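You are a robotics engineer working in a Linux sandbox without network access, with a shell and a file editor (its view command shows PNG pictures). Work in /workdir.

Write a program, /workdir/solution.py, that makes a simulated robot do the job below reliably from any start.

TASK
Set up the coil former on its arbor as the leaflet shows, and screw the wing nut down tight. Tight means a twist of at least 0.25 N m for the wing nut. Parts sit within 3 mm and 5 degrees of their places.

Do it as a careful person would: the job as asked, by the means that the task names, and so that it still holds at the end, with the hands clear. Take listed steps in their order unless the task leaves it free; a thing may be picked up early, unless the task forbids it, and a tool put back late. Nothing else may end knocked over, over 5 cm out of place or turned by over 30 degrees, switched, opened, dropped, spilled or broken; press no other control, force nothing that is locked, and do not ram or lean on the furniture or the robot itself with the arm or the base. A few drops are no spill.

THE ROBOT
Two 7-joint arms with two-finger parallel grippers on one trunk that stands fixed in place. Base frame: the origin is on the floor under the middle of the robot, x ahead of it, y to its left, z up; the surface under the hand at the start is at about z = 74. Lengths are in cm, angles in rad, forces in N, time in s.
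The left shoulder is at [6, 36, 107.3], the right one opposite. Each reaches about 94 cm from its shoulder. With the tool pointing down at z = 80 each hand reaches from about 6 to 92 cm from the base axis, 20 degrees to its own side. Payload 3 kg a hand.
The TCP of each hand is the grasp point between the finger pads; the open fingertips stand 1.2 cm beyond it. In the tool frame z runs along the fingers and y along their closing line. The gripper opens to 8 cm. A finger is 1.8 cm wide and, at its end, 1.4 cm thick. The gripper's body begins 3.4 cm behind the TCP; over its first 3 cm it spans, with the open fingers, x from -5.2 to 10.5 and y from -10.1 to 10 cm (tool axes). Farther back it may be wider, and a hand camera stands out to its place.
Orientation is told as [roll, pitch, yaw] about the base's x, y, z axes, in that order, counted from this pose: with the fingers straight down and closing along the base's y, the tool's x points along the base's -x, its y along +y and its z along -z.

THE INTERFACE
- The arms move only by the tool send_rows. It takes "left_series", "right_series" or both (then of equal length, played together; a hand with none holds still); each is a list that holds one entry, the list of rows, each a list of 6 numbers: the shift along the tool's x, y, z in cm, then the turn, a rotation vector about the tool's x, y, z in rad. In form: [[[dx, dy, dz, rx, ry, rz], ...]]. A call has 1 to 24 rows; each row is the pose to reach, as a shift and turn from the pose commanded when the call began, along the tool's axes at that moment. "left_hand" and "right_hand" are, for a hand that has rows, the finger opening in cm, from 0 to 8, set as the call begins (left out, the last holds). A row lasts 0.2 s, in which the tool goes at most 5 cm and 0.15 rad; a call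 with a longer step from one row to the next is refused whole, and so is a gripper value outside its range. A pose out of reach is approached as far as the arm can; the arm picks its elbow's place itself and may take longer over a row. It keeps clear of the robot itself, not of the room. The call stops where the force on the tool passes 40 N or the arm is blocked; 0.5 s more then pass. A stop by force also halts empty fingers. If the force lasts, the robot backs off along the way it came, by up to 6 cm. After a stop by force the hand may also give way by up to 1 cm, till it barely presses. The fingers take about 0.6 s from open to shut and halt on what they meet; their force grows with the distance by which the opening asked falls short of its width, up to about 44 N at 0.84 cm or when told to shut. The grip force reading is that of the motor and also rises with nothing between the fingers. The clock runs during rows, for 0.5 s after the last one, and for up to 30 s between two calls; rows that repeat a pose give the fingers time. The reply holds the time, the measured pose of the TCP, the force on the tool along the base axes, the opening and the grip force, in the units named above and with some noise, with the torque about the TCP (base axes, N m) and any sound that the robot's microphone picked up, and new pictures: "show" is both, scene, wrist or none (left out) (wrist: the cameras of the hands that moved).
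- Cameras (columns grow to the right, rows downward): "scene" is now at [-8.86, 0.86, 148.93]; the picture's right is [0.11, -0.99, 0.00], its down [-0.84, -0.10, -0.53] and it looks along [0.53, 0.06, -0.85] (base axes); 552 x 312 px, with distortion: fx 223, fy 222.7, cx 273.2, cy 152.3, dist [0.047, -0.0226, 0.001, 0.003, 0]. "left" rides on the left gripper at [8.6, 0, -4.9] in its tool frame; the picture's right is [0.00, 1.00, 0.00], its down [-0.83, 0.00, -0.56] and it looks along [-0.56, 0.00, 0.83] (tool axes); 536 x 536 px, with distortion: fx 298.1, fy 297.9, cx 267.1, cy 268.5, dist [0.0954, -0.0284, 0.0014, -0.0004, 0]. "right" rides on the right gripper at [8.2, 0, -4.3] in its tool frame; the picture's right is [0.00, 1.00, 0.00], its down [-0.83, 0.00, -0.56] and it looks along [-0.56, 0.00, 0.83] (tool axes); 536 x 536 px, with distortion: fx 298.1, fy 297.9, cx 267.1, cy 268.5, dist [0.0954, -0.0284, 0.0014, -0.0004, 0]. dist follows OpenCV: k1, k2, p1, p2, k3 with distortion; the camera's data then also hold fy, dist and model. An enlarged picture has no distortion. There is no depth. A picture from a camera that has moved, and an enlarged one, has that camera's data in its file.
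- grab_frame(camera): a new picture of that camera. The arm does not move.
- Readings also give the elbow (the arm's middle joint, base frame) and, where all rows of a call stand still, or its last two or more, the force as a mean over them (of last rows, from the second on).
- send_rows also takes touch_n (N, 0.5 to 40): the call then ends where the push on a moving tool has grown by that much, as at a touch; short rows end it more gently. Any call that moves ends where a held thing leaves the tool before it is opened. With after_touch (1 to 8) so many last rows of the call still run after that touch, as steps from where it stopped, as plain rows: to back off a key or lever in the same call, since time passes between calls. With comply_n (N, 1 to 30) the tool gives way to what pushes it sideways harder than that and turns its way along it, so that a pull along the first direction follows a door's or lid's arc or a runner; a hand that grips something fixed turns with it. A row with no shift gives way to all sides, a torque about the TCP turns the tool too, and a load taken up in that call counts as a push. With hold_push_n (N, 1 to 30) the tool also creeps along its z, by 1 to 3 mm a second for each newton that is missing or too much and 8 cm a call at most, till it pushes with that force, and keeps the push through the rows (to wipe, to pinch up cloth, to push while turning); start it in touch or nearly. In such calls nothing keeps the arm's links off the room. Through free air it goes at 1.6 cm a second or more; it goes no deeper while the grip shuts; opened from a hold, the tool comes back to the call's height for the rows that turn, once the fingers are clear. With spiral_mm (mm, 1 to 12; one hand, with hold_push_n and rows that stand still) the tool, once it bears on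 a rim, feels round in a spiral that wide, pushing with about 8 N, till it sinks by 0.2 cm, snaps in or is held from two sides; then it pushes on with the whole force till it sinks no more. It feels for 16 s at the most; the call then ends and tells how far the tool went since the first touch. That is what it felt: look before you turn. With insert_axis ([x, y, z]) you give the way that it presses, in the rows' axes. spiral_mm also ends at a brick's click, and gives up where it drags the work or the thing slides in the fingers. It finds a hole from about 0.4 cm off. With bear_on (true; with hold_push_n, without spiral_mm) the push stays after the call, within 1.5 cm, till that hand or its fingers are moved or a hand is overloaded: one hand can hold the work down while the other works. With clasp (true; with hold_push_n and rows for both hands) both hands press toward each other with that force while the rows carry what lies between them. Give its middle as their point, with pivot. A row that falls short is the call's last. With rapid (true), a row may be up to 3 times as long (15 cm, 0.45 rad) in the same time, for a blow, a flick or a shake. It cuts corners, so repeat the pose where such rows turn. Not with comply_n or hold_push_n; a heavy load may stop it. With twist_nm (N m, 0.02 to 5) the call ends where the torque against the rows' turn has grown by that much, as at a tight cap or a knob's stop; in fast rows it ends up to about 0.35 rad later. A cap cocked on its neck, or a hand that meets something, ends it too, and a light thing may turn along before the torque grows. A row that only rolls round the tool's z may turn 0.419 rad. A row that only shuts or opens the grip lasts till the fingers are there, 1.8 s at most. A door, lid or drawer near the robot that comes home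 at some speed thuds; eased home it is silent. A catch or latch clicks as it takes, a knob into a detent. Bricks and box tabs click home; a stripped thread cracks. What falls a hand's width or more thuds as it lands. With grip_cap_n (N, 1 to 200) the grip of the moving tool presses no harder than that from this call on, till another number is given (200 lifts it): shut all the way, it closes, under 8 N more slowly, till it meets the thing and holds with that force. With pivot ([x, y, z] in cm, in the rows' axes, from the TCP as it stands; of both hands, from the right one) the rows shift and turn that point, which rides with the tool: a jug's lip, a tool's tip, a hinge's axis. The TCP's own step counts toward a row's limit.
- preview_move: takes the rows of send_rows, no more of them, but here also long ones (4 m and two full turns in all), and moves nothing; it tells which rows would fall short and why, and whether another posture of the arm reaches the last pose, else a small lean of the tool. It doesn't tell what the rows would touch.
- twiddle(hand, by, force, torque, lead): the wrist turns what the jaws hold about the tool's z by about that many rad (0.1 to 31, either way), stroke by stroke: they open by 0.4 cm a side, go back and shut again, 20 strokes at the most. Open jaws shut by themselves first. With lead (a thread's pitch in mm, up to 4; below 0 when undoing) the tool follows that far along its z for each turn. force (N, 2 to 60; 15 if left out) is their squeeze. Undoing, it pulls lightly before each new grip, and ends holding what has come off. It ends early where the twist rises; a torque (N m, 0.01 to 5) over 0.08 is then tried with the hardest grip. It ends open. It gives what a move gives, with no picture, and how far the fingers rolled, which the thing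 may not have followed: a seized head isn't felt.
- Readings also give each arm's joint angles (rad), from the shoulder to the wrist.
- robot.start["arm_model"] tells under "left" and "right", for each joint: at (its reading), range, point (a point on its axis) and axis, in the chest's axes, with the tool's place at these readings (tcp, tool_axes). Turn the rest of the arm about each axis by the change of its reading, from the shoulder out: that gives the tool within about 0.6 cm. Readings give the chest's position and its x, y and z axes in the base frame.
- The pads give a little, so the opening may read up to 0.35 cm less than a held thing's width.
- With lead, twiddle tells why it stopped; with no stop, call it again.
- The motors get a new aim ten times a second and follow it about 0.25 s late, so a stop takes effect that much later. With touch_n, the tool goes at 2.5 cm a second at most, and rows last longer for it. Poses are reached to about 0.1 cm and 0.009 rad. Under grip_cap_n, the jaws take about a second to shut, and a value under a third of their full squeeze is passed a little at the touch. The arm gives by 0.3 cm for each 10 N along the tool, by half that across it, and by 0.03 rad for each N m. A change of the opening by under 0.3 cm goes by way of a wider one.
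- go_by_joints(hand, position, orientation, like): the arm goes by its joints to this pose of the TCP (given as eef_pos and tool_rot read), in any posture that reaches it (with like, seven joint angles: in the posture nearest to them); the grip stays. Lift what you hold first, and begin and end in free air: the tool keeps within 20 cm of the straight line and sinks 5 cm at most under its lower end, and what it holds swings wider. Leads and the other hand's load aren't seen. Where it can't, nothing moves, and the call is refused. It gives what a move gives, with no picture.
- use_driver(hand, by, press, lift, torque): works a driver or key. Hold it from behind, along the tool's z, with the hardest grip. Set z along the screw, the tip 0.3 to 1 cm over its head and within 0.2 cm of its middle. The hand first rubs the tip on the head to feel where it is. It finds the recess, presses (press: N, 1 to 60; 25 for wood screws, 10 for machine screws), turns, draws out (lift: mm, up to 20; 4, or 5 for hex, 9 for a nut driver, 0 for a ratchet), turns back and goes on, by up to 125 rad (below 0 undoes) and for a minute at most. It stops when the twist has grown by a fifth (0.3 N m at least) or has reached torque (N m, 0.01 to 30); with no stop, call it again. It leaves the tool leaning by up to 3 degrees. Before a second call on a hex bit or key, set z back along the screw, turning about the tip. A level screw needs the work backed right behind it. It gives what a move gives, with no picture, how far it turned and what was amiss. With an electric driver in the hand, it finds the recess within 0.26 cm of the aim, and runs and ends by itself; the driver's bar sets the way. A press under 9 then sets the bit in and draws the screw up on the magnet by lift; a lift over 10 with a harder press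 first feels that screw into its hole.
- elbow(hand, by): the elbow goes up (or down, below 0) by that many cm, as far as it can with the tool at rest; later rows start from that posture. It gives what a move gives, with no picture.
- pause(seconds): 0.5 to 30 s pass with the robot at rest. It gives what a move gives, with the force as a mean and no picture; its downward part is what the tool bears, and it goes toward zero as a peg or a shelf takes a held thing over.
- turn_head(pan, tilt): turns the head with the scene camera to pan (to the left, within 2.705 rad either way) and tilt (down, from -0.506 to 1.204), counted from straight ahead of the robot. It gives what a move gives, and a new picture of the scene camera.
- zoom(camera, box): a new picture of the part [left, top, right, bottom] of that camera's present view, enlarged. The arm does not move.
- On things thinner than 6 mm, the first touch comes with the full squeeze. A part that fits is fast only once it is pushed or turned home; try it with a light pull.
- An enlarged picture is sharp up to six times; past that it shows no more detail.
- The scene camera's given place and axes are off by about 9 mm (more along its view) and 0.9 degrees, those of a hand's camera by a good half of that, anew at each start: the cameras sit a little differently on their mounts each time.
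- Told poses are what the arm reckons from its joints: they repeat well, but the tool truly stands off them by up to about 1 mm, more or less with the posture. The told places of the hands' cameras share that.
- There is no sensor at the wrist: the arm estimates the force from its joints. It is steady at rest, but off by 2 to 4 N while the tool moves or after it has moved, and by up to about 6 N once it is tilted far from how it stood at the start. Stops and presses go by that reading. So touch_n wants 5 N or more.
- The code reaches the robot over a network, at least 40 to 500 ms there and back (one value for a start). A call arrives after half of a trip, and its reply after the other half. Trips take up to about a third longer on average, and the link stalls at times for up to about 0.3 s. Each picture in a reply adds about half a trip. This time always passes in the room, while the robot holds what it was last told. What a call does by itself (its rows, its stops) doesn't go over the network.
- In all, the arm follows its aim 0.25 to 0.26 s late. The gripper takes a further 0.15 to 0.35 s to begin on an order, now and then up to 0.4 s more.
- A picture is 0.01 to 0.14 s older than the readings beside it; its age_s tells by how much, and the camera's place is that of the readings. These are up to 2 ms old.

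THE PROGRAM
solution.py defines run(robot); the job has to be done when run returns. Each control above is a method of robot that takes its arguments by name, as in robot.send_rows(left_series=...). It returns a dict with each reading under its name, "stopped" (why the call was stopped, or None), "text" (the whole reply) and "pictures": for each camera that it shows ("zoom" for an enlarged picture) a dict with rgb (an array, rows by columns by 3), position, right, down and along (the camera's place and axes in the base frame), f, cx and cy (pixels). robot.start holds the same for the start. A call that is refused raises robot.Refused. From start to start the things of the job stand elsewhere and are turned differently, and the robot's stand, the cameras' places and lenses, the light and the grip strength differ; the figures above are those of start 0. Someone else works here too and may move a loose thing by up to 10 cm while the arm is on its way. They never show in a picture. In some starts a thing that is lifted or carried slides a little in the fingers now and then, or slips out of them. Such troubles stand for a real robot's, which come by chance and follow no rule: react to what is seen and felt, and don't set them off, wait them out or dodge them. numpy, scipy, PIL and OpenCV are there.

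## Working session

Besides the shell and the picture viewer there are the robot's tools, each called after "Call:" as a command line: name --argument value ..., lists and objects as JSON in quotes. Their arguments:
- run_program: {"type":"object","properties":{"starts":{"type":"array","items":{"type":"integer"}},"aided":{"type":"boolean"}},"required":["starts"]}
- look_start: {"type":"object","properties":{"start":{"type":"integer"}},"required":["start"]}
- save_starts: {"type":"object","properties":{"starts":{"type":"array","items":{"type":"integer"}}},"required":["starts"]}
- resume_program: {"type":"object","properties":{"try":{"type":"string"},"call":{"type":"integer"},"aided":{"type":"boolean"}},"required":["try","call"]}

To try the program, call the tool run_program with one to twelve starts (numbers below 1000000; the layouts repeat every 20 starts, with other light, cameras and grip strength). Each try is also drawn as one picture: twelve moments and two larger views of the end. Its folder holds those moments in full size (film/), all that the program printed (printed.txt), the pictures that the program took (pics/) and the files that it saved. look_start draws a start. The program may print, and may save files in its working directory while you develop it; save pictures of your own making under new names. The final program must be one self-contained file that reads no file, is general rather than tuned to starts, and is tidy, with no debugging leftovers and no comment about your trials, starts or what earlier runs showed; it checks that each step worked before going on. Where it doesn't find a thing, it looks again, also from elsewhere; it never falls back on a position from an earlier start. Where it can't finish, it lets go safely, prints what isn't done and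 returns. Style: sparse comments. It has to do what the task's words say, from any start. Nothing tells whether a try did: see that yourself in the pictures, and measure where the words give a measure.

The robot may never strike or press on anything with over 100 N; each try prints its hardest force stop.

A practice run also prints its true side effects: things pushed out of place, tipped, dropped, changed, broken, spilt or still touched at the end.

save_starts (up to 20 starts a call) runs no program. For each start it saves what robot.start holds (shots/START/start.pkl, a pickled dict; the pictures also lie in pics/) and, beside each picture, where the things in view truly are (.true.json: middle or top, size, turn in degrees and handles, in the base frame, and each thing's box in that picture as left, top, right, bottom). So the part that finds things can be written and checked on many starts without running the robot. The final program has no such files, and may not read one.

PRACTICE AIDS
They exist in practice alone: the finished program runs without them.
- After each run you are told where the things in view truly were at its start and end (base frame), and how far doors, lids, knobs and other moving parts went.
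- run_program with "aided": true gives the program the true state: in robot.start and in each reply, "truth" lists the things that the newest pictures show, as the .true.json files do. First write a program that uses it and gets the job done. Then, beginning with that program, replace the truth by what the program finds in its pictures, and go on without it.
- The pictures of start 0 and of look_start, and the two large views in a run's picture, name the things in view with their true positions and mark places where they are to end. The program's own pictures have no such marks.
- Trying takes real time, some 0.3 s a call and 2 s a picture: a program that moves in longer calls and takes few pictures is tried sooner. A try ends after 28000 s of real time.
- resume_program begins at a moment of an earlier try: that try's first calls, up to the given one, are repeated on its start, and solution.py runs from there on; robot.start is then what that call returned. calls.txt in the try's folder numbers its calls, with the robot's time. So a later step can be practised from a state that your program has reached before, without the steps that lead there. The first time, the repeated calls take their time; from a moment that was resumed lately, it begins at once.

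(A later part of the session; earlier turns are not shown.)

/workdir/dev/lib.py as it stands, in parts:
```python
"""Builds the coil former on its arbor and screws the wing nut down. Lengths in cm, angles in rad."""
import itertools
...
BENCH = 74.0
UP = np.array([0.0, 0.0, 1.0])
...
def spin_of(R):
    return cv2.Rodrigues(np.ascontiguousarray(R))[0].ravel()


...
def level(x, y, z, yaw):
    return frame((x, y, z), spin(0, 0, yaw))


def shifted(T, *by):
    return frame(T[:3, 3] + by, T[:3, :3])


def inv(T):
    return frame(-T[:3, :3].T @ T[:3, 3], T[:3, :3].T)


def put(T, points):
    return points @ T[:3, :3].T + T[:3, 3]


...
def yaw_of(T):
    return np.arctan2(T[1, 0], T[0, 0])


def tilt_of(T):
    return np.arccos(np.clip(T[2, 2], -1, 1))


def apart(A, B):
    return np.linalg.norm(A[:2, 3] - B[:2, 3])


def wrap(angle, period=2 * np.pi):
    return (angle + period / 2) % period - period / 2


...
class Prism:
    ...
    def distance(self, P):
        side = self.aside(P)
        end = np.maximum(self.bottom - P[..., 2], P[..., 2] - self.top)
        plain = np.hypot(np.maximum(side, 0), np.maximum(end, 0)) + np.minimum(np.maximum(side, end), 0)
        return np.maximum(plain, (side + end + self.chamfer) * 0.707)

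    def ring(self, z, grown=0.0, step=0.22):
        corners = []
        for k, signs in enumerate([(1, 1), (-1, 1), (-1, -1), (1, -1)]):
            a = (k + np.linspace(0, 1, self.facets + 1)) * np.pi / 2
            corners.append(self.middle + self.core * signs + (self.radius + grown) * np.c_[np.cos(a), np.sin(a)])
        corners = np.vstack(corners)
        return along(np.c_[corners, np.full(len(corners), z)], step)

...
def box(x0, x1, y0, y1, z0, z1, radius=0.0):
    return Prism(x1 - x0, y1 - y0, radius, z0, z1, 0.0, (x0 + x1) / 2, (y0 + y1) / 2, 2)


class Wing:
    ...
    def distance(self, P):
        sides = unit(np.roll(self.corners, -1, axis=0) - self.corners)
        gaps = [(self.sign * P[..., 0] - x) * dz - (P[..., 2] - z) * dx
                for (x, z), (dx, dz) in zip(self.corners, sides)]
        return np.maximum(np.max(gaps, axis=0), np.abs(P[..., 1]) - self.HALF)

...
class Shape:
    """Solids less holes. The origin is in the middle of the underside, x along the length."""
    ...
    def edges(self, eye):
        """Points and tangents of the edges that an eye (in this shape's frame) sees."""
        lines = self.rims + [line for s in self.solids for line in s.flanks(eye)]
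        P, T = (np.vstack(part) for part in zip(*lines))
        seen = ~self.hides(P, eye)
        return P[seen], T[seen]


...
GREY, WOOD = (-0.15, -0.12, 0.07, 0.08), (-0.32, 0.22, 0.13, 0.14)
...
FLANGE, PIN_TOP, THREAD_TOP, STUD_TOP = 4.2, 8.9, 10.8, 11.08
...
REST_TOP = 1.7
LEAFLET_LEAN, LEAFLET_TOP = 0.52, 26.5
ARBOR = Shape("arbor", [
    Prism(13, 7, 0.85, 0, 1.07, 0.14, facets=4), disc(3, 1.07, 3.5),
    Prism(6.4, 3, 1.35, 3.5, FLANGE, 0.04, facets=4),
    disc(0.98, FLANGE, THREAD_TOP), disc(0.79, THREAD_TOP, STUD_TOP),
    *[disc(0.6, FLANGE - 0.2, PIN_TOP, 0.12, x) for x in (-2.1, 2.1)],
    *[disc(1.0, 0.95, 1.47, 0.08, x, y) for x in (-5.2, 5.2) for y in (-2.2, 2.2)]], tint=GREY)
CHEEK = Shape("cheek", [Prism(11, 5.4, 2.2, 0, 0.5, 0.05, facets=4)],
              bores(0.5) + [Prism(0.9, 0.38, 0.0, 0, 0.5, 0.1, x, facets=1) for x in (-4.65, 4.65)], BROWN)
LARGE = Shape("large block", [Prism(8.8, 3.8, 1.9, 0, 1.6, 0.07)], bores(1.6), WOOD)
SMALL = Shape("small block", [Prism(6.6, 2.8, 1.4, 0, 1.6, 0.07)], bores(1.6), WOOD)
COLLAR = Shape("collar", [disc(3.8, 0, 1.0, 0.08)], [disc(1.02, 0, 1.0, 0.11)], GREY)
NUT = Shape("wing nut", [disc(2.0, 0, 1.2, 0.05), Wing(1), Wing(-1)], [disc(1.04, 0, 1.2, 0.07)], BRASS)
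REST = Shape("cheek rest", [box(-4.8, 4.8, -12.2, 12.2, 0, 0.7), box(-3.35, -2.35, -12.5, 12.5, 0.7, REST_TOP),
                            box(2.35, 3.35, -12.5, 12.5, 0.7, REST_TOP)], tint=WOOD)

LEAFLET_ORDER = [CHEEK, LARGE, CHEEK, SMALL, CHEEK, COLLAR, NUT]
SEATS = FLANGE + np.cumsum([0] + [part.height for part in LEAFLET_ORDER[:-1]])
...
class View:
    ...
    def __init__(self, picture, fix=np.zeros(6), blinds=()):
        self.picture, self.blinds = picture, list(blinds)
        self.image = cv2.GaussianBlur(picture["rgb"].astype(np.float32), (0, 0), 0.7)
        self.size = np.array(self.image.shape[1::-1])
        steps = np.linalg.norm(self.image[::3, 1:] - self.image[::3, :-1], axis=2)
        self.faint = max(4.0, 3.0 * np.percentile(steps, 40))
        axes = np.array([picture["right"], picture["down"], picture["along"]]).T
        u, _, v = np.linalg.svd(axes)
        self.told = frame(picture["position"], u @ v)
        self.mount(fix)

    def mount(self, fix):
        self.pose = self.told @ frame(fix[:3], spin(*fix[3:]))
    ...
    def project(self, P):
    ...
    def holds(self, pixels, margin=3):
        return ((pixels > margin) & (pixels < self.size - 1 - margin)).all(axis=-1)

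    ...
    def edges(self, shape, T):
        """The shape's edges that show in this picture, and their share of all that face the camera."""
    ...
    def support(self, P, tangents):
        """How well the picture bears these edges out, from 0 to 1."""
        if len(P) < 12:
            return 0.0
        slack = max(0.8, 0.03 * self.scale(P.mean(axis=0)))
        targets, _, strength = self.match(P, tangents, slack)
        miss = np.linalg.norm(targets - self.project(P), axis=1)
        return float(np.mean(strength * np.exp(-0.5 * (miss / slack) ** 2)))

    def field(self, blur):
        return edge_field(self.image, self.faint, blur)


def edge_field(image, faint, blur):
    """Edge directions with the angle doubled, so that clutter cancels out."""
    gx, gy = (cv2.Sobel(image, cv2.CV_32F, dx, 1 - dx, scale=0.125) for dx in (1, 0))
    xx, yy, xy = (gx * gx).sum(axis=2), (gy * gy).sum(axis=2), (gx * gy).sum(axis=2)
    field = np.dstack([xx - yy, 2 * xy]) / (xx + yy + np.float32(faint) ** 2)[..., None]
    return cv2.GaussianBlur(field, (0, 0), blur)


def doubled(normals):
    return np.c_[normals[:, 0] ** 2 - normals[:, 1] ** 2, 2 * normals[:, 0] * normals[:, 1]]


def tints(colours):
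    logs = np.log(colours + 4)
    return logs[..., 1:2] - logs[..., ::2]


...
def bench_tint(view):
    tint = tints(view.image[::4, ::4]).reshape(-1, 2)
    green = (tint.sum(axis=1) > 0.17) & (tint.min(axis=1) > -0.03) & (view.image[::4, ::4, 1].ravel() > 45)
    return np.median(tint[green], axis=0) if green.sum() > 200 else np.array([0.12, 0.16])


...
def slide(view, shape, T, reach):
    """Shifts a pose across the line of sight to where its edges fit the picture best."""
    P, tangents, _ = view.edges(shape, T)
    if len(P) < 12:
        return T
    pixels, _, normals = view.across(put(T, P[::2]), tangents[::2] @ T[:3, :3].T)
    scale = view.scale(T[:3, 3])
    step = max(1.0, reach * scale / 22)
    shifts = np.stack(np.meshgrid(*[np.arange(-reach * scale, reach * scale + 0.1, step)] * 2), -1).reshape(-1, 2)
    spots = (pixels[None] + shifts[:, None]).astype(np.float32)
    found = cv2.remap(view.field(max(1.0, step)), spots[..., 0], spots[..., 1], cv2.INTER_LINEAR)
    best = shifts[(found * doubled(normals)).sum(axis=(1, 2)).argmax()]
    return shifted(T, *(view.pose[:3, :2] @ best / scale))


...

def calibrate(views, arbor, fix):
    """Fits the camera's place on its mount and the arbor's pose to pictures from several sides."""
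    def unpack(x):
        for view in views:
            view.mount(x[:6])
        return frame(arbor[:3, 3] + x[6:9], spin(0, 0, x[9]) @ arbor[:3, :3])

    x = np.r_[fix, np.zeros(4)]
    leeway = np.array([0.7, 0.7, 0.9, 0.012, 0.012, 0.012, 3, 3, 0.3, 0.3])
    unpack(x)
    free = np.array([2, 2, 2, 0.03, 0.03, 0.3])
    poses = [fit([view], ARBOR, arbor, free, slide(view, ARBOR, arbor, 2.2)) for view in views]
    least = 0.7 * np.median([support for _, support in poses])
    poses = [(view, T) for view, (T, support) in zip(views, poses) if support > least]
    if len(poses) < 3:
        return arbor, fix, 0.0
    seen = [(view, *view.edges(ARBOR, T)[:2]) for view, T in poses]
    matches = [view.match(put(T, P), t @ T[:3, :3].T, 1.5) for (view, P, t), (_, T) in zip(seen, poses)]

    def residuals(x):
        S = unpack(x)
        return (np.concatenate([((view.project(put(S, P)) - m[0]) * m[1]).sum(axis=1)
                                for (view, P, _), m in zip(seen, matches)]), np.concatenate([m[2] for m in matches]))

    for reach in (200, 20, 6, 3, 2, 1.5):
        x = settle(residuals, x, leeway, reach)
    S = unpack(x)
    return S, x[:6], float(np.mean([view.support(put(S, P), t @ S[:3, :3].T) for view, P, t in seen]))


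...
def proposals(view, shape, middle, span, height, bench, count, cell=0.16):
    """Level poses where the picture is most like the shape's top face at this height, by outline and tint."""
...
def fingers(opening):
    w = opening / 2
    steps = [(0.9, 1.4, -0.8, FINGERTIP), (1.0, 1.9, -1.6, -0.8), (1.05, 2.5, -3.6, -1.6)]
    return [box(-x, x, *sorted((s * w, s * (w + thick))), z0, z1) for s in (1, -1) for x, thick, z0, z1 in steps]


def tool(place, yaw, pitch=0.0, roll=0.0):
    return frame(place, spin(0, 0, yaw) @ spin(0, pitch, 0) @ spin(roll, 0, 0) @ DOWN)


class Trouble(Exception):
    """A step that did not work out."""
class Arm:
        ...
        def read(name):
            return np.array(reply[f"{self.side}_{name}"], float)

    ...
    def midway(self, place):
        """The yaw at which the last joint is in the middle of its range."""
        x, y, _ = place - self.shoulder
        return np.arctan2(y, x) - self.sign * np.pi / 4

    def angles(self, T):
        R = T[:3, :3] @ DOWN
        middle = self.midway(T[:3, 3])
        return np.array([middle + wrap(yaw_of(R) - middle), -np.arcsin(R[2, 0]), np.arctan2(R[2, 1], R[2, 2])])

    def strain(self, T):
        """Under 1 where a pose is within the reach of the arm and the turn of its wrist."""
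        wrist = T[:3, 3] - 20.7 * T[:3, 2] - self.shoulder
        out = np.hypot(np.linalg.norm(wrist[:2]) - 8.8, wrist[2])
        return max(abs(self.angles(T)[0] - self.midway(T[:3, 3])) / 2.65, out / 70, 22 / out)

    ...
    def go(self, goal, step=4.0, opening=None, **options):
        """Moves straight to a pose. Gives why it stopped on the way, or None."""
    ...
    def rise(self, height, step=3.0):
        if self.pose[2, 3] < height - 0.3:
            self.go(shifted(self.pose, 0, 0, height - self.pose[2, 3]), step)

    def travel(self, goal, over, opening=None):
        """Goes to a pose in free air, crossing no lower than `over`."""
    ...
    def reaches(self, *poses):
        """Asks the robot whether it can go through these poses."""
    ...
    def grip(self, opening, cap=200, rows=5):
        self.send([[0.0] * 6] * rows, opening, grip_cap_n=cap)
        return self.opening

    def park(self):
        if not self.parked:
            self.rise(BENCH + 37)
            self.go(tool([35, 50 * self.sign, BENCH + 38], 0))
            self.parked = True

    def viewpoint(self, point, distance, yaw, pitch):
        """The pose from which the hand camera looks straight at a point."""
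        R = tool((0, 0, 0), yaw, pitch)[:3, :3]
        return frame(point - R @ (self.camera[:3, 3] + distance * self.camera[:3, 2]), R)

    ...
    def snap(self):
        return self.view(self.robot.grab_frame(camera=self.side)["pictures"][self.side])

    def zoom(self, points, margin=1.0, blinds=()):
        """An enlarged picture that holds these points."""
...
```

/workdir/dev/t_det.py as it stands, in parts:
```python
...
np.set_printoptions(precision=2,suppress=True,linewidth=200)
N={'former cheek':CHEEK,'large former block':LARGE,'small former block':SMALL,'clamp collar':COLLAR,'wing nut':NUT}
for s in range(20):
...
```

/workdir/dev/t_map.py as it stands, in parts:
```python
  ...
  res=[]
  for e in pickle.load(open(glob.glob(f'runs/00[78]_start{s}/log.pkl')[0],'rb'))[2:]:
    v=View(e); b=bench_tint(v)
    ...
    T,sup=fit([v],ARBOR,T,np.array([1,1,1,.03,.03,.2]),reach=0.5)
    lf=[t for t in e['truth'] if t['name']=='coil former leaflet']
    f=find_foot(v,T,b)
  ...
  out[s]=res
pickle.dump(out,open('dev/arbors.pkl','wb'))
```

```bash
cd /workdir; cat > dev/t_clear.py <<'EOF'
import sys,glob,pickle,time; sys.path.insert(0,'dev')
from lib import *
np.set_printoptions(precision=2,suppress=True,linewidth=200)
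N={'former cheek':CHEEK,'large former block':LARGE,'small former block':SMALL,'clamp collar':COLLAR,'wing nut':NUT}
AR=pickle.load(open('dev/arbors.pkl','rb'))
class R: pass
def layout(s):
    e=pickle.load(open(glob.glob(f'runs/00[78]_start{s}/log.pkl')[0],'rb'))
    tr={}
    for x in e:
        for t in x['truth'] or []: tr[(t['name'],tuple(t['centre']))]=t
    T=AR[s][0][0]; p=(T[:3,3]+AR[s][1][0][:3,3])/2
    A=level(round((p[0]-1)/5)*5+1,round((p[1]+1)/5)*5-1,74,-np.pi/2) if s!=18 else level(63.1,-2,74,np.radians(-135))
    lf=[t for t in tr.values() if t['name']=='coil former leaflet'][0]
    F=level(*lf['centre'][:2],74,np.radians(lf['yaw']))@level(0,-9.65,0,0)
    parts=[(N[t['name']],level(*t['centre'][:2],t['foot_top_z'][0],np.radians(t['yaw']))) for t in tr.values() if t['name'] in N]
    rest=[level(*t['centre'][:2],74,np.radians(t['yaw'])) for t in tr.values() if t['name']=='cheek rest'][0]
    return A,F,parts,rest
def corners(solids):
    return np.vstack([s.ring(z,step=30 if s.radius==0 else 2)[0] if s.radius else np.array([[s.middle[0]+a*s.core[0],s.middle[1]+b*s.core[1],z] for a in(-1,1) for b in(-1,1)]) for s in solids for z in(s.bottom,s.top)])
def clear(arm,T,opening,pts,F):
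    P=put(inv(T),pts)
    body=arm.body(); fing=fingers(opening)
    a=min(s.distance(P).min() for s in body); b=min(s.distance(P).min() for s in fing)
    C=put(inv(F)@T,corners(body+fing))
    c=((-C[:,1])*np.cos(LEAFLET_LEAN)+C[:,2]*np.sin(LEAFLET_LEAN)).min()
    d=put(T,corners(body))[:,2].min()-74
    return min(a,b,c,d),np.array([a,b,c,d])
if __name__=='__main__':
  for s in range(20):
    r=R(); r.start=pickle.load(open(f'shots/{s}/start.pkl','rb')); arms=[Arm(r,'left'),Arm(r,'right')]
    A,F,parts,rest=layout(s)
    for sh,P in parts:
        if sh is CHEEK: continue
        k=LEAFLET_ORDER.index(sh); line=''
        for stack in (0,k):
            pts=np.vstack([put(A,ARBOR.cloud),put(rest,REST.cloud)]+[put(Q,o.cloud) for o,Q in parts if Q is not P and (stack==0 or o is CHEEK or LEAFLET_ORDER.index(o)>k)]+[put(shifted(A,0,0,SEATS[j]),LEAFLET_ORDER[j].cloud) for j in range(stack)])
            pts=pts[np.linalg.norm(pts[:,:2]-P[:2,3],axis=1)<20]
            if len(pts)==0: pts=np.zeros((1,3))
            res={}
            yaws={LARGE:[0,np.pi],SMALL:[0,np.pi,np.pi/2,-np.pi/2],COLLAR:np.arange(0,6.28,0.262),NUT:[a+b for a in(0,np.pi) for b in(-.5,0,.5)]+[np.pi/2,-np.pi/2]}[sh]
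            for pitch in (0,0.25,-0.25,0.5,-0.5):
                for y in yaws:
                    cross=abs(abs(y)-np.pi/2)<.01 and sh is not COLLAR
                    for dx in ([0] if sh in(COLLAR,NUT) or cross else [0,-1,1,-2,2] if sh is LARGE else [0,-1,1]):
                        T=P@tool((dx,0,1.2*np.cos(pitch)+.9*abs(np.sin(pitch))+.15),y,pitch)
                        op=min(8,(sh.length if cross else sh.width)+1.4) if not (sh is NUT and cross) else 6.4
                        if sh is NUT and not cross and abs(wrap(y,np.pi))>.1: op=4
                        ok=[a for a in arms if a.strain(T)<1]
                        if not ok: continue
                        c,v=clear(ok[-1],T,op,pts,F)
                        key='plain' if pitch==0 and not cross and dx==0 and(sh is not NUT or abs(wrap(y,np.pi))<.1) else 'any'
                        for kk in {key,'any'}:
                            if c>res.get(kk,(-9,))[0]: res[kk]=(c,round(y,2),pitch,dx,v)
                if res.get('plain',(-9,))[0]>1: break
            if res.get('plain',(-9,))[0]<1: line+=f"\n    stack{stack}: plain {res.get('plain',(-9,))[0]:.1f} any {res['any'][0]:.1f} {res['any'][1:]}"
        if line: Q=inv(A)@P; print(s,sh.name,Q[:2,3],round(np.degrees(wrap(yaw_of(Q),np.pi))),'foot',round(-(inv(F)@A)[1,3],1),line)
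EOF
time python3 dev/t_clear.py
```

```text
0 collar [0.7 7.6] 4 foot 11.6 
    stack0: plain -0.7 any -0.6 (np.float64(3.93), -0.25, 0, array([-0.56,  0.88, -0.06,  2.67]))
    stack5: plain -1.4 any -1.0 (np.float64(1.31), 0.25, 0, array([-0.97,  2.33, -0.91,  4.27]))
1 collar [10.5 -3.5] 8 foot 12.6 
    stack5: plain 0.7 any 1.4 (np.float64(3.14), -0.25, 0, array([1.39, 2.3 , 7.6 , 3.15]))
2 wing nut [-11.6  -3.8] 80 foot 12.7 
    stack0: plain 0.7 any 1.6 (1.57, 0.25, 0, array([2.89, 1.62, 8.85, 4.27]))
    stack6: plain -0.6 any 1.6 (1.57, 0, 0, array([1.8 , 1.56, 8.4 , 4.75]))
5 small block [ 3.2 -6.7] -53 foot 11.9 
    stack0: plain 0.4 any 1.0 (3.14, -0.25, 1, array([ 2.74,  1.  , 13.29,  3.25]))
    stack3: plain -0.7 any 0.6 (3.14, -0.25, 1, array([ 0.57,  1.  , 13.29,  3.25]))
5 wing nut [14.7  4.8] -28 foot 11.9 
    stack0: plain -0.5 any 2.7 (2.64, 0.5, 0, array([3.35, 4.81, 3.52, 2.73]))
    stack6: plain -0.5 any 2.6 (-1.57, 0, 0, array([3.73, 4.78, 2.6 , 4.75]))
6 large block [-4.  -7.5] 16 foot 11.7 
    stack0: plain 0.0 any 0.6 (0, 0, -2, array([ 2.43,  0.6 , 10.9 ,  4.75]))
    stack1: plain 0.0 any 0.5 (0, 0, -2, array([ 0.45,  0.6 , 10.9 ,  4.75]))
6 small block [11.3 -7.2] 25 foot 11.7 
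    stack3: plain -0.5 any 2.8 (-1.57, 0, 0, array([ 2.85,  4.23, 13.16,  4.75]))
7 small block [14.7 -4.2] 61 foot 11.8 
    stack3: plain -0.6 any 2.6 (1.57, 0.25, 0, array([2.71, 2.56, 7.34, 4.27]))
8 collar [3.1 6.6] 6 foot 12.3 
    stack0: plain 0.8 any 0.8 (np.float64(4.98), 0, 0, array([0.78, 0.86, 3.  , 4.75]))
    stack5: plain -0.8 any -0.6 (np.float64(4.45), 0.5, 0, array([-0.11,  1.32, -0.57,  2.73]))
9 large block [ 0.1 -9.8] 20 foot 12.4 
    stack0: plain -0.6 any 2.5 (3.14, 0.5, -2, array([ 2.48,  2.76, 14.8 ,  2.73]))
    stack1: plain -0.6 any 0.7 (3.14, 0.5, -2, array([ 0.66,  2.76, 14.8 ,  2.73]))
9 wing nut [-3.6  8. ] -35 foot 12.4 
    stack0: plain -1.9 any -0.3 (-1.57, 0, 0, array([-0.12,  1.15, -0.26,  4.75]))
    stack6: plain -1.9 any -1.1 (-1.57, 0, 0, array([-1.05,  1.15, -0.26,  4.75]))
13 large block [18.8  4.9] -26 foot 11.9 
    stack0: plain 0.2 any 1.8 (3.14, -0.25, 2, array([4.47, 6.09, 1.81, 3.19]))
    stack1: plain 0.2 any 1.8 (3.14, -0.25, 2, array([4.47, 6.09, 1.81, 3.19]))
14 collar [-0.2  8. ] -40 foot 12.8 
    stack0: plain -0.0 any 0.2 (np.float64(1.83), 0.25, 0, array([0.2 , 1.85, 0.36, 4.27]))
    stack5: plain -1.1 any -0.7 (np.float64(5.24), 0.25, 0, array([-0.65,  2.67,  0.66,  4.27]))
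14 wing nut [9.7 5.6] 0 foot 12.8 
    stack0: plain 0.1 any 1.2 (-1.57, 0, 0, array([1.97, 1.2 , 4.28, 4.75]))
    stack6: plain 0.1 any 0.9 (-1.57, 0.25, 0, array([1.48, 0.93, 2.54, 4.27]))
16 small block [0.6 7.9] 1 foot 11.5 
    stack0: plain -3.1 any -0.4 (-1.57, -0.25, 0, array([-0.38,  3.28,  2.22,  3.18]))
    stack3: plain -3.1 any -1.0 (1.57, 0.25, 0, array([-0.77,  3.24, -0.99,  4.27]))
17 wing nut [-10.8   4.2] -27 foot 13.5 
    stack6: plain 0.8 any 1.1 (3.14, -0.25, 0, array([1.14, 3.08, 1.38, 3.13]))
19 collar [-6.1  8.5] -23 foot 12.8 
    stack5: plain 0.0 any 0.0 (np.float64(1.83), 0, 0, array([0.02, 3.56, 1.63, 4.75]))
19 wing nut [8.6 8.7] -2 foot 12.8 
    stack0: plain -2.6 any 2.0 (-1.57, -0.25, 0, array([2.01, 4.26, 2.66, 3.17]))
    stack6: plain -2.6 any 1.1 (-1.57, 0, 0, array([1.09, 4.41, 1.54, 4.75]))
real	0m19.408s
user	0m19.308s
sys	0m0.077s
```

```bash
cd /workdir; python3 - <<'EOF'
import re
s=open('src/b_vision.py').read()
s=s.replace('''        self.mount(fix)

    def mount''','''        self.fields = {}
        self.mount(fix)

    def mount''')
s=s.replace('''        return edge_field(self.image, self.faint, blur)
''','''        blur = round(blur * 2) / 2
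        if blur not in self.fields:
            self.fields[blur] = edge_field(self.image, self.faint, blur)
        return self.fields[blur]
''')
s=s.replace('''    if len(P) < 12:
        return T
    pixels, _, normals''','''    if len(P) < 12:
        return T, 0.0
    pixels, _, normals''')
s=s.replace('''    best = shifts[(found * doubled(normals)).sum(axis=(1, 2)).argmax()]
    return shifted(T, *(view.pose[:3, :2] @ best / scale))
''','''    scores = (found * doubled(normals)).sum(axis=2).mean(axis=1)
    return shifted(T, *(view.pose[:3, :2] @ shifts[scores.argmax()] / scale)), scores.max()
''')
s=s.replace("slide(view, ARBOR, arbor, 2.2))","slide(view, ARBOR, arbor, 2.2)[0])")
s=s.replace('''def calibrate(''','''def lying(view, shape, guesses, reach):
    """The level pose near one of the guesses, and at its height, that fits the picture best; with its support."""
    def onto_level(guess):
        T, score = slide(view, shape, guess, reach)
        ray = T[:3, 3] - view.eye
        return shifted(T, *(ray * (guess[2, 3] - T[2, 3]) / ray[2])), score

    leeway = np.array([1, 1, 0.03, 0, 0, 0 if shape is COLLAR else 0.3])
    ranked = sorted(map(onto_level, guesses), key=lambda found: -found[1])
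    return max((fit([view], shape, T, leeway) for T, _ in ranked[:2]), key=lambda found: found[1])


def calibrate(''')
s=s.rstrip()+'''


def leaflet_foot(view, arbor, bench):
    """The line where the bench meets the bright leaflet behind the arbor; its y points into the leaflet."""
    X, Y = np.meshgrid(np.arange(-16, 16.1, 0.5), np.arange(6, 22, 0.1))
    found = []
    for turn in np.arange(-0.16, 0.161, 0.01):
        T = arbor @ level(0, 0, 0, turn)
        pixels = view.project(put(T, np.dstack([X, Y, 0 * X])))
        colours, shown = view.colours(pixels), view.holds(pixels)
        bright = np.log(colours.sum(axis=2) + 12)
        green = np.linalg.norm(tints(colours) - bench, axis=2) < 0.1
        steps = (np.clip((bright[6:] - bright[:-6]) / 0.4, 0, 1) * green[:-6] * shown[6:] * shown[:-6]).mean(axis=1)
        found.append((steps.max(), T @ level(0, Y[steps.argmax() + 1, 0], 0, 0)))
    score, foot = max(found, key=lambda entry: entry[0])
    return foot if score > 0.4 else None


'''
open('src/b_vision.py','w').write(s)
s=open('src/a_shapes.py').read()
s=s.replace('''REST = Shape("cheek rest", [box(-4.8, 4.8, -12.2, 12.2, 0, 0.7), box(-3.35, -2.35, -12.5, 12.5, 0.7, REST_TOP),
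                            box(2.35, 3.35, -12.5, 12.5, 0.7, REST_TOP)], tint=WOOD)''','''REST = Shape("rest of one cheek", [box(-4.8, 4.8, -4.4, 4.4, 0, 0.7), box(-3.35, -2.35, -4.4, 4.4, 0.7, REST_TOP),
                                   box(2.35, 3.35, -4.4, 4.4, 0.7, REST_TOP)], tint=WOOD)''')
open('src/a_shapes.py','w').write(s)
EOF
cat > src/d_job.py <<'EOF'
# ---------------------------------------------------------------- the job

OVER = BENCH + 15.5


class Part:
    def __init__(self, shape, pose):
        self.shape, self.pose = shape, pose

    @property
    def points(self):
        return put(self.pose, self.shape.cloud)


class Job:
    def __init__(self, robot):
        self.robot = robot
        self.left, self.right = self.arms = Arm(robot, "left"), Arm(robot, "right")
        self.arbor = self.foot = None
        self.loose, self.rests = [], []
        self.built = 0

    def use(self, arm):
        for other in self.arms:
            if other is not arm:
                other.park()
        if arm.arbor is None and self.arbor is not None:
            self.calibrate(arm)

    def find_arbor(self):
        scene = self.robot.start["pictures"]["scene"]
        aim = scene["position"] + scene["along"] * (BENCH - scene["position"][2]) / scene["along"][2]
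        for arm in self.arms:
            arm.rise(BENCH + 37)
        for arm, dx, dy in [(self.right, 4, -5), (self.left, 4, 15), (self.right, 15, -20), (self.right, -10, -10)]:
            self.use(arm)
            arm.travel(tool([min(aim[0] + dx, 62), aim[1] + dy, BENCH + 34], 0, 0.45), BENCH + 34)
            view = arm.snap()
            for T, _ in proposals(view, ARBOR, view.eye + (3, 0, 0), 36, BENCH, bench_tint(view), 2):
                T = T @ level(0, 0, 0, np.pi * (T[:2, 1] @ T[:2, 3] < 0))
                close = arm.zoom(put(T, ARBOR.cloud), 2)
                T, support = fit([close], ARBOR, T, np.array([1, 1, 1, 0.03, 0.03, 0.2]), slide(close, ARBOR, T, 1.5)[0])
                if support > 0.45:
                    self.arbor = level(*T[:2, 3], BENCH, yaw_of(T))
                    return self.calibrate(arm)
        raise Trouble("the arbor was not found")

    def calibrate(self, arm):
        middle, views = self.arbor[:3, 3] + 4.5 * UP, []
        for turn, pitch in [(-1.5, 0.45), (-0.5, 0.0), (0.5, 0.5), (1.5, 0.0), (1.0, 0.3), (-1.0, 0.15), (0.0, 0.3)]:
            pose = arm.viewpoint(middle, 23, arm.midway(middle) + arm.sign * turn, pitch)
            if arm.strain(pose) > 1 or not arm.reaches(pose):
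                continue
            arm.travel(pose, OVER + 2)
            views.append(arm.zoom(put(self.arbor, ARBOR.cloud), 1.8, self.stack(self.arbor)))
            if len(views) >= 4:
                arbor, fix, support = calibrate(views, self.arbor, arm.fix)
                if support > 0.45:
                    self.arbor, arm.arbor, arm.fix = arbor, arbor, fix
                    return
        raise Trouble(f"the {arm.side} camera could not make out the arbor")

    def stack(self, arbor, count=None):
        count = self.built if count is None else count
        return [(shape, shifted(arbor, 0, 0, seat)) for shape, seat in zip(LEAFLET_ORDER[:count], SEATS)]

    def take_stock(self, arm):
        wanted = LEAFLET_ORDER[self.built:]
        self.use(arm)
        self.loose = []
        for x, y in [(0, -5), (14, -8), (-14, -8), (0, -16)]:
            middle = put(self.arbor, np.array([x, y, 0]))
            arm.travel(arm.viewpoint(middle, 42, yaw_of(self.arbor) + np.pi / 2, 0.5), OVER)
            view = arm.snap()
            bench = bench_tint(view)
            if self.foot is None:
                self.foot = leaflet_foot(view, self.arbor, bench)
            for shape in dict.fromkeys(wanted):
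                height = BENCH + REST_TOP * (shape is CHEEK)
                for T, score in proposals(view, shape, middle, 34, height, bench, wanted.count(shape) + 3):
                    if sum(part.shape is shape for part in self.loose) == wanted.count(shape):
                        break
                    if put(inv(self.foot), T[:3, 3])[1] > -1 or any(apart(T, p.pose) < 2.5 for p in self.loose):
                        continue
                    T, support = self.examine(arm, shape, T, 1.0, True)
                    if support > 0.45:
                        self.loose.append(Part(shape, T))
            if len(self.loose) == len(wanted):
                return
        raise Trouble("not all parts were found")

    def examine(self, arm, shape, T, reach, anew=False):
        view = arm.zoom(put(T, shape.cloud), reach + 0.5, [(ARBOR, arm.arbor), *self.stack(arm.arbor)])
        guesses = [T]
        if anew and shape is NUT:
            guesses = [T @ level(0, 0, 0, yaw) for yaw in np.arange(0, np.pi, np.pi / 14)]
        return lying(view, shape, guesses, reach)

    def held_pose(self, arm, shape, expected):
        T = arm.pose @ expected
        view = arm.zoom(put(T, shape.cloud), 0.6)
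        leeway = np.array([0.7, 0.15, 0.4, 0.03, 0.15, 0 if shape is COLLAR else 0.05])
        T, support = fit([view], shape, T, leeway)
        return inv(arm.pose) @ T, support

    def build(self):
        self.find_arbor()
        self.take_stock(self.right)
        for shape in LEAFLET_ORDER:
            arm = self.left if shape is CHEEK else self.right
            self.use(arm)
            part = min((p for p in self.loose if p.shape is shape), key=lambda p: p.pose[0, 3])
            h = {CHEEK: 0.8, LARGE: 1.8, SMALL: 1.6, COLLAR: 1.35, NUT: 1.35}[shape]
            yaws = [0, np.pi] if shape is not COLLAR else [-yaw_of(part.pose)]
            G = min((tool((0, 0, h), yaw) for yaw in yaws), key=lambda G: arm.strain(part.pose @ G) + 2 * (arm.strain(part.pose @ G) > 1))
            if shape is NUT:
                G = max((tool((0, 0, h), yaw) for yaw in yaws), key=lambda G: -(part.pose @ G)[0, 0])
            opening = shape.width + 1.4
            arm.travel(shifted(part.pose @ G, 0, 0, 7), OVER, opening)
            part.pose, support = self.examine(arm, shape, part.pose, 1.0)
            arm.go(shifted(part.pose @ G, 0, 0, 2), 2)
            arm.go(part.pose @ G, 0.5, touch_n=8)
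            part.pose, support = self.examine(arm, shape, part.pose, 0.5)
            arm.grip(0, 200)
            held = inv(arm.pose) @ part.pose
            arm.rise(arm.pose[2, 3] + 3, 1.5)
            held, support = self.held_pose(arm, shape, held)
            self.loose.remove(part)
            yaws = [0, np.pi] if shape is not COLLAR else np.arange(0, 6.2, np.pi / 2)
            seat = min((arm.arbor @ level(0, 0, 0, yaw) for yaw in yaws), key=lambda S: abs(arm.angles(S @ inv(held))[0] - arm.midway(S[:3, 3])))
            at = lambda z: shifted(seat, 0, 0, z) @ inv(held)
            arm.travel(at(STUD_TOP + 1.0), OVER)
            held, support = self.held_pose(arm, shape, held)
            arm.go(at(STUD_TOP + 0.4), 0.5)
            if shape is NUT:
                return self.screw(arm, at, held)
            low = max(SEATS[self.built], STUD_TOP + 0.25 - 3.4 - held[2, 3])
            arm.go(at(low), 0.3, touch_n=10)
            self.held_pose(arm, shape, held)
            arm.grip(opening - 0.4)
            arm.rise(OVER)
            arm.go(arm.viewpoint(seat[:3, 3] + 6 * UP, 20, yaw_of(arm.arbor) + np.pi / 2, 0))
            S = shifted(seat, 0, 0, SEATS[self.built])
            view = arm.zoom(put(S, shape.cloud), 3, [(ARBOR, arm.arbor)])
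            fit([view], shape, S, np.array([0.05, 0.05, 0.5, 0.05, 0.05, 0.02]))
            self.built += 1

    def screw(self, arm, at, held):
        arm.go(at(THREAD_TOP - 0.2), 0.1, touch_n=6)
        self.held_pose(arm, NUT, held)


def run(robot):
    Job(robot).build()
EOF
cat > dev/hook.py <<'EOF'


# ---- dev hooks
import pickle as _pk, time as _tm, traceback as _tb
np.set_printoptions(precision=3, suppress=True, linewidth=220)
_N = {'former cheek': 'cheek', 'large former block': 'large block', 'small former block': 'small block', 'clamp collar': 'collar', 'wing nut': 'wing nut'}
_state = {'n': 0, 'calls': 0, 'truth': None, 'log': [], 'job': None}


def _overlay(view, shape, T, name):
    im = cv2.resize(view.picture['rgb'][..., ::-1].copy(), None, fx=1, fy=1)
    P, _, _ = view.edges(shape, T)
    if len(P):
        for u in view.project(put(T, P)):
            cv2.circle(im, (int(round(u[0] * 16)), int(round(u[1] * 16))), 10, (255, 255, 0), -1, cv2.LINE_AA, 4)
    cv2.imwrite(name + '.png', im)


def _rel(T):
    job = _state['job']
    if job is None or job.arbor is None:
        return f'{T[:3, 3]} yaw {yaw_of(T):.3f}'
    Q = inv(job.arbor) @ T
    return f'{Q[:3, 3]} yaw {yaw_of(Q):.3f} tilt {tilt_of(Q):.3f}'


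_fit = fit


def fit(views, shape, T, leeway, start=None, reach=0.25):
    S, support = _fit(views, shape, T, leeway, start, reach)
    _state['n'] += 1
    import sys
    who = sys._getframe(1)
    while who.f_code.co_name in ('<genexpr>', '<listcomp>', '<lambda>'):
        who = who.f_back
    who = who.f_code.co_name
    name = f"f{_state['n']:03d}_{who}_{shape.name.split()[0]}"
    _overlay(views[0], shape, S, name)
    tr = ''
    near = [t for t in (_state['truth'] or []) if _N.get(t['name']) == shape.name]
    if near:
        c = put(S, np.array([0, 0, 1.2 if shape is NUT else shape.height / 2]))
        t = min(near, key=lambda t: np.linalg.norm(c - t['centre']))
        tr = f" err {np.round(c - t['centre'], 2)} yaw {np.degrees(wrap(yaw_of(S) - np.radians(t['yaw']), np.pi)):.1f} truetilt {t['tilt']}"
    d = inv(T) @ S
    print(f"    {name} sup {support:.2f} {_rel(S)} moved {np.round(d[:3, 3], 2)} {np.round(spin_of(d[:3, :3]), 3)}{tr}")
    _state['log'].append(dict(name=name, picture=views[0].picture, pose=views[0].pose, blinds=[(b.name, B, getattr(b.solids[0], 'middle', None)) for b, B in views[0].blinds], shape=shape.name, T=T, S=S, support=support, truth=near))
    return S, support


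_calibrate = calibrate


def calibrate(views, arbor, fix):
    r = _calibrate(views, arbor, fix)
    print('  calibrated', r[0][:3, 3], f'{yaw_of(r[0]):.4f}', r[1], f'{r[2]:.2f}')
    return r


class _Robot:
    def __init__(self, robot):
        self._r = robot
        self.start, self.Refused = robot.start, robot.Refused

    def __getattr__(self, name):
        def call(**k):
            _state['calls'] += 1
            r = getattr(self._r, name)(**k)
            if r.get('truth') and r.get('pictures'):
                _state['truth'] = r['truth']
            if name in ('send_rows', 'twiddle', 'pause', 'go_by_joints'):
                side = 'left' if 'left_series' in k or k.get('hand') == 'left' else 'right'
                o = {a: b for a, b in k.items() if not a.endswith('series')}
                T = tool(r[side + '_eef_pos'], *r[side + '_tool_rot'][::-1])
                job = _state['job']
                p = put(inv(job.arbor), T[:3, 3]) if job and job.arbor is not None else T[:3, 3]
                print(f"  #{_state['calls']} t{r['time']} {side[0]} n{len(k.get(side + '_series', [[]])[0])} {o or ''} -> {np.round(p, 2)} {r[side + '_tool_rot']} F{r[side + '_wrist_force']} Mz {r[side + '_ft_torque'][2]} w{r[side + '_grip_width']} g{r[side + '_gripper_force']}",
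                      ('STOP ' + str(r['stopped'])) if r['stopped'] else '', [l for l in r['text'].split('\n') if 'sound' in l.lower() or 'heard' in l.lower()] or '')
            if name == 'preview_move' and 'fall short' in r['text']:
                print('  preview', r['text'][:200].replace('\n', ' '))
            _state['last'] = r
            return r
        return call


def _trace(cls, name):
    f = getattr(cls, name)

    def g(self, *a, **k):
        _state['job'] = self
        print(name, *[getattr(x, 'side', None) or getattr(x, 'name', None) or getattr(getattr(x, 'shape', None), 'name', '') for x in a])
        return f(self, *a, **k)
    setattr(cls, name, g)


for _n in list(vars(Job)):
    if not _n.startswith('_') and callable(vars(Job)[_n]) and not isinstance(vars(Job)[_n], staticmethod) and _n not in ('stack', 'use', 'examine', 'obstacles', 'clearance', 'blinds', 'room'):
        _trace(Job, _n)

_run = run


def run(robot):
    try:
        _run(_Robot(robot))
    finally:
        _pk.dump(_state['log'], open('log.pkl', 'wb'))
        print('cpu', _tm.process_time())
EOF
cat > mk.sh <<'EOF'
#!/bin/bash
cd /workdir
cat src/[a-e]_*.py > dev/lib.py
if [ "$1" = final ]; then cp dev/lib.py solution.py; else cat dev/lib.py dev/hook.py $1 > solution.py; fi
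python3 -c "import ast;ast.parse(open('solution.py').read())"
EOF
chmod +x mk.sh; ./mk.sh; python3 - <<'EOF'
import sys; sys.path.insert(0,'/workdir/dev')
import importlib.util
exec(open('/workdir/solution.py').read())
EOF
```

```text
(no output)
```

Call:
run_program --starts '[4]' --aided true

```text
start 4: the program crashed; ended at 57 s after 45 calls; force stops 0; side effects: none; picture: runs/010_start4/film.png
truly, at the start (base frame, cm): former cheek middle [28.1, 26.5, 75.9], turned -108.0 degrees; large former block middle [38.0, -6.2, 74.8], turned -156.0 degrees; former cheek middle [36.5, 24.0, 75.9], turned -106.0 degrees; small former block middle [29.9, 3.5, 74.8], turned -16.0 degrees; former cheek middle [45.0, 21.6, 75.9], turned -104.0 degrees; clamp collar middle [32.4, 10.7, 74.5], turned -151.0 degrees; wing nut middle [26.6, -19.7, 75.2], turned 64.0 degrees; clutch spindle middle [46.0, 57.3, 79.6], turned -90.0 degrees; gear cover middle [46.0, 59.0, 79.8], turned -90.0 degrees; scrap tray middle [48.5, 43.0, 75.2], turned -90.0 degrees; stripped gear middle [46.0, 59.7, 78.6], turned -90.0 degrees; gearbox leaflet middle [68.4, 59.0, 87.3], turned -90.0 degrees; coil former leaflet middle [68.7, 1.5, 87.3], turned -91.0 degrees; cheek rest middle [36.5, 24.0, 74.8], turned -106.0 degrees; new gear middle [47.0, 73.5, 77.0], turned -90.0 degrees; gear block middle [47.0, 73.5, 74.9], turned -90.0 degrees
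truly, at the end (base frame, cm): former cheek middle [28.1, 26.5, 75.9], turned -108.0 degrees; large former block middle [38.0, -6.2, 74.8], turned -156.0 degrees; former cheek middle [36.5, 24.0, 75.9], turned -106.0 degrees; small former block middle [29.9, 3.5, 74.8], turned -16.0 degrees; former cheek middle [45.0, 21.6, 75.9], turned -104.0 degrees; clamp collar middle [32.4, 10.7, 74.5], turned -151.0 degrees; wing nut middle [26.6, -19.7, 75.2], turned 64.0 degrees; cheek rest middle [36.5, 24.0, 74.8], turned -106.0 degrees; scrap tray middle [48.5, 43.0, 75.2], turned -90.0 degrees; clutch spindle middle [46.0, 57.3, 79.6], turned -90.0 degrees; gear cover middle [46.0, 59.0, 79.8], turned -90.0 degrees; stripped gear middle [46.0, 59.7, 78.6], turned -90.0 degrees
 0.  ] yaw -10.6 truetilt 0
  #29 t31.8 r n2  -> [-0.32 -3.62 36.99] [-0.002, 0.498, 0.003] F[-0.1, 1.2, -0.7] Mz -0.05 w8.0 g0.1  
  #30 t35.5 r n15  -> [ 53.91 -11.03  37.97] [-0.002, 0.0, 0.004] F[0.4, 1.0, 0.2] Mz -0.15 w8.0 g0.1  
calibrate left
  #32 t40.7 l n22  -> [-5.16 -3.23 21.31] [-0.003, 0.391, -2.606] F[-2.1, -0.3, -0.5] Mz 0.1 w8.0 g0.0  
  #33 t42.2 l n5  -> [ 0.31 -2.16 19.12] [0.004, 0.454, -2.958] F[-0.2, 0.6, 0.1] Mz 0.06 w8.0 g0.0  
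  #36 t45.1 l n11  -> [-3.97  1.64 18.64] [-0.007, 0.004, -1.967] F[-1.3, -0.8, -0.4] Mz 0.02 w8.0 g0.0  
  #39 t48.0 l n11  -> [ 2.5   1.71 18.97] [0.0, 0.496, -0.96] F[-1.4, 0.4, -0.7] Mz 0.06 w8.0 g0.1  
  #42 t50.9 l n11  -> [ 0.2  -4.31 18.67] [-0.001, 0.002, 0.038] F[0.7, -1.0, -1.0] Mz 0.07 w8.0 g0.0  
    f014_calibrate_arbor sup 0.82 [-0.195 -0.129  0.343] yaw -0.009 tilt 0.008 moved [-0.19 -0.13  0.34] [-0.004  0.007 -0.009]
    f015_calibrate_arbor sup 0.82 [-0.125 -0.163  0.326] yaw -0.012 tilt 0.005 moved [-0.13 -0.16  0.33] [-0.005  0.002 -0.012]
    f016_calibrate_arbor sup 0.87 [ 0.287 -0.097  0.346] yaw -0.009 tilt 0.006 moved [ 0.29 -0.1   0.35] [-0.005 -0.004 -0.009]
    f017_calibrate_arbor sup 0.79 [ 0.279 -0.012  0.333] yaw -0.011 tilt 0.003 moved [ 0.28 -0.01  0.33] [ 0.002 -0.002 -0.011]
  calibrated [45.918  3.923 73.926] -1.5716 [ 0.062 -0.139  0.385  0.001  0.007 -0.004] 0.82
  #44 t55.8 l n12 {'left_hand': 6.800000000000001} -> [-20.87 -16.85  15.83] [-0.002, -0.005, 1.163] F[0.1, 0.1, 0.5] Mz -0.02 w6.8 g0.0  
  #45 t56.6 l n4  -> [-20.86 -16.88  15.72] [0.0, -0.003, 1.163] F[0.3, 0.4, 0.3] Mz 0.0 w6.8 g0.0  
cpu 9.142767076
Traceback (most recent call last):
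  File "solution.py", line 918, in run
    _run(_Robot(robot))
    ~~~~^^^^^^^^^^^^^^^
  File "solution.py", line 812, in run
    Job(robot).build()
    ~~~~~~~~~~~~~~~~^^
  File "solution.py", line 905, in g
    return f(self, *a, **k)
  File "solution.py", line 777, in build
    arm.travel(shifted(part.pose @ G, 0, 0, 7), OVER, opening)
    ~~~~~~~~~~^^^^^^^^^^^^^^^^^^^^^^^^^^^^^^^^^^^^^^^^^^^^^^^^
  File "solution.py", line 614, in travel
    raise Trouble(f"the {self.side} hand did not get to its place ({stopped or 'out of reach'})")
<run_path>.Trouble: the left hand did not get to its place (out of reach)
```

```bash
cd /workdir; head -60 runs/010_start4/printed.txt | cut -c1-200; tail -4 runs/010_start4/calls.txt; wc -l src/*
```

```text
build
find_arbor
  #1 t1.2 l n3  -> [ 49.28  43.16 111.03] [0.0, 0.0, -0.002] F[-0.2, -0.2, -0.2] Mz -0.02 w8.0 g0.0  
  #2 t2.1 r n2  -> [ 40.77  -5.04 111.  ] [0.0, 0.0, 0.0] F[0.3, 0.9, 0.5] Mz -0.15 w8.0 g0.2  
  #3 t3.7 l n5  -> [ 35.03  50.   112.  ] [0.0, -0.002, -0.002] F[-0.1, -0.7, 0.4] Mz 0.01 w8.0 g0.1  
  #4 t5.4 r n5  -> [ 45.31  -2.94 108.04] [0.0, 0.451, -0.003] F[-0.8, 0.2, 1.1] Mz -0.13 w8.0 g0.1  
    f001_find_arbor_arbor sup 0.81 [45.94   4.352 74.843] yaw -1.566 moved [ 0.05 -0.08  0.84] [0.    0.004 0.005]
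calibrate right
  #8 t11.6 r n22  -> [ 0.99 -2.03 21.33] [0.002, 0.454, 2.604] F[0.6, 0.7, 0.9] Mz -0.09 w8.0 g0.0  
  #9 t13.2 r n5  -> [-0.09 -2.41 18.99] [-0.004, 0.447, 3.077] F[-0.2, 1.2, 2.2] Mz 0.02 w8.0 g0.0  
  #12 t16.1 r n11  -> [ 3.76  1.99 18.54] [-0.002, -0.004, 2.07] F[0.2, 2.1, -1.1] Mz -0.01 w8.0 g0.1  
  #15 t19.0 r n11  -> [-2.75  1.3  18.89] [-0.005, 0.501, 1.078] F[0.4, 0.3, 0.2] Mz -0.04 w8.0 g0.0  
  #18 t21.9 r n11  -> [ 0.26 -4.12 18.64] [0.0, 0.002, 0.075] F[0.3, 2.0, 0.3] Mz 0.04 w8.0 g0.1  
    f002_calibrate_arbor sup 0.63 [ 0.694 -0.175  0.644] yaw 0.001 tilt 0.004 moved [ 0.69 -0.17  0.64] [-0.002 -0.003  0.001]
    f003_calibrate_arbor sup 0.39 [ 0.621 -0.39  -0.014] yaw 0.000 tilt 0.004 moved [ 0.62 -0.39 -0.01] [-0.004  0.001  0.   ]
    f004_calibrate_arbor sup 0.82 [ 0.154 -0.263  0.833] yaw -0.001 tilt 0.004 moved [ 0.15 -0.26  0.83] [-0.002  0.004 -0.001]
    f005_calibrate_arbor sup 0.76 [ 0.154 -0.379  0.756] yaw -0.000 tilt 0.003 moved [ 0.15 -0.38  0.76] [ 0.003  0.002 -0.   ]
  calibrated [45.88   3.96  73.993] -1.5679 [-0.219 -0.146  0.814  0.001 -0.002  0.001] 0.78
take_stock right
  #20 t24.9 r n6  -> [-0.33 -3.65 34.09] [-0.002, 0.498, 0.003] F[0.6, 0.6, -0.7] Mz -0.03 w8.0 g0.0  
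    f006_lying_cheek sup 0.67 [-22.64  -17.958   1.719] yaw 2.825 tilt 0.000 moved [ 0.   -0.02  0.01] [ 0.    -0.     0.001] err [-0.24  0.05  0.06] yaw 0.0 truetilt 0
    f007_lying_cheek sup 0.77 [-17.704  -1.001   1.722] yaw 2.893 tilt 0.000 moved [-0.03  0.01  0.01] [-0.    -0.    -0.036] err [-0.17  0.06  0.06] yaw -0.0 truetilt 0
    f008_lying_cheek sup 0.77 [-20.17   -9.479   1.721] yaw 2.859 tilt 0.000 moved [ 0.   -0.03  0.01] [ 0.    -0.     0.035] err [-0.16  0.1   0.06] yaw -0.0 truetilt 0
    f009_lying_large sup 0.73 [10.101 -7.989  0.013] yaw 1.987 tilt 0.000 moved [-0.01  0.02  0.01] [-0.    -0.     0.001] err [-0.08  0.04  0.01] yaw 0.0 truetilt 0
    f010_lying_small sup 0.78 [  0.409 -16.124   0.009] yaw -1.848 tilt 0.000 moved [ 0.01 -0.03  0.  ] [ 0.   -0.    0.04] err [-0.14  0.    0.  ] yaw 0.3 truetilt 0
    f011_lying_collar sup 0.75 [ -6.754 -13.653   0.011] yaw 1.568 tilt 0.000 moved [0.01 0.   0.  ] [0. 0. 0.] err [-0.19 -0.03  0.  ] yaw -29.0 truetilt 0
    f012_lying_wing sup 0.79 [ 23.619 -19.419   0.008] yaw 2.678 tilt 0.000 moved [0.02 0.01 0.  ] [ 0.     0.    -0.012] err [-0.07 -0.02  0.  ] yaw -0.4 truetilt 0
    f013_lying_wing sup 0.54 [ 23.621 -19.424   0.008] yaw 2.500 tilt 0.000 moved [-0.03 -0.02  0.  ] [-0.    -0.     0.035] err [-0.07 -0.02  0.  ] yaw -10.6 truetilt 0
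  #29 t31.8 r n2  -> [-0.32 -3.62 36.99] [-0.002, 0.498, 0.003] F[-0.1, 1.2, -0.7] Mz -0.05 w8.0 g0.1  
  #30 t35.5 r n15  -> [ 53.91 -11.03  37.97] [-0.002, 0.0, 0.004] F[0.4, 1.0, 0.2] Mz -0.15 w8.0 g0.1  
calibrate left
  #32 t40.7 l n22  -> [-5.16 -3.23 21.31] [-0.003, 0.391, -2.606] F[-2.1, -0.3, -0.5] Mz 0.1 w8.0 g0.0  
  #33 t42.2 l n5  -> [ 0.31 -2.16 19.12] [0.004, 0.454, -2.958] F[-0.2, 0.6, 0.1] Mz 0.06 w8.0 g0.0  
  #36 t45.1 l n11  -> [-3.97  1.64 18.64] [-0.007, 0.004, -1.967] F[-1.3, -0.8, -0.4] Mz 0.02 w8.0 g0.0  
  #39 t48.0 l n11  -> [ 2.5   1.71 18.97] [0.0, 0.496, -0.96] F[-1.4, 0.4, -0.7] Mz 0.06 w8.0 g0.1  
  #42 t50.9 l n11  -> [ 0.2  -4.31 18.67] [-0.001, 0.002, 0.038] F[0.7, -1.0, -1.0] Mz 0.07 w8.0 g0.0  
    f014_calibrate_arbor sup 0.82 [-0.195 -0.129  0.343] yaw -0.009 tilt 0.008 moved [-0.19 -0.13  0.34] [-0.004  0.007 -0.009]
    f015_calibrate_arbor sup 0.82 [-0.125 -0.163  0.326] yaw -0.012 tilt 0.005 moved [-0.13 -0.16  0.33] [-0.005  0.002 -0.012]
    f016_calibrate_arbor sup 0.87 [ 0.287 -0.097  0.346] yaw -0.009 tilt 0.006 moved [ 0.29 -0.1   0.35] [-0.005 -0.004 -0.009]
    f017_calibrate_arbor sup 0.79 [ 0.279 -0.012  0.333] yaw -0.011 tilt 0.003 moved [ 0.28 -0.01  0.33] [ 0.002 -0.002 -0.011]
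  calibrated [45.918  3.923 73.926] -1.5716 [ 0.062 -0.139  0.385  0.001  0.007 -0.004] 0.82
  #44 t55.8 l n12 {'left_hand': 6.800000000000001} -> [-20.87 -16.85  15.83] [-0.002, -0.005, 1.163] F[0.1, 0.1, 0.5] Mz -0.02 w6.8 g0.0  
  #45 t56.6 l n4  -> [-20.86 -16.88  15.72] [0.0, -0.003, 1.163] F[0.3, 0.4, 0.3] Mz 0.0 w6.8 g0.0  
cpu 9.142767076
Traceback (most recent call last):
  File "solution.py", line 918, in run
    _run(_Robot(robot))
    ~~~~^^^^^^^^^^^^^^^
  File "solution.py", line 812, in run
    Job(robot).build()
    ~~~~~~~~~~~~~~~~^^
  File "solution.py", line 905, in g
    return f(self, *a, **k)
  File "solution.py", line 777, in build
    arm.travel(shifted(part.pose @ G, 0, 0, 7), OVER, opening)
    ~~~~~~~~~~^^^^^^^^^^^^^^^^^^^^^^^^^^^^^^^^^^^^^^^^^^^^^^^^
42 50.9 s send_rows
43 51.0 s zoom
44 55.8 s send_rows
45 56.6 s send_rows
  225 src/a_shapes.py
  281 src/b_vision.py
  152 src/c_arm.py
  154 src/d_job.py
  812 total
```

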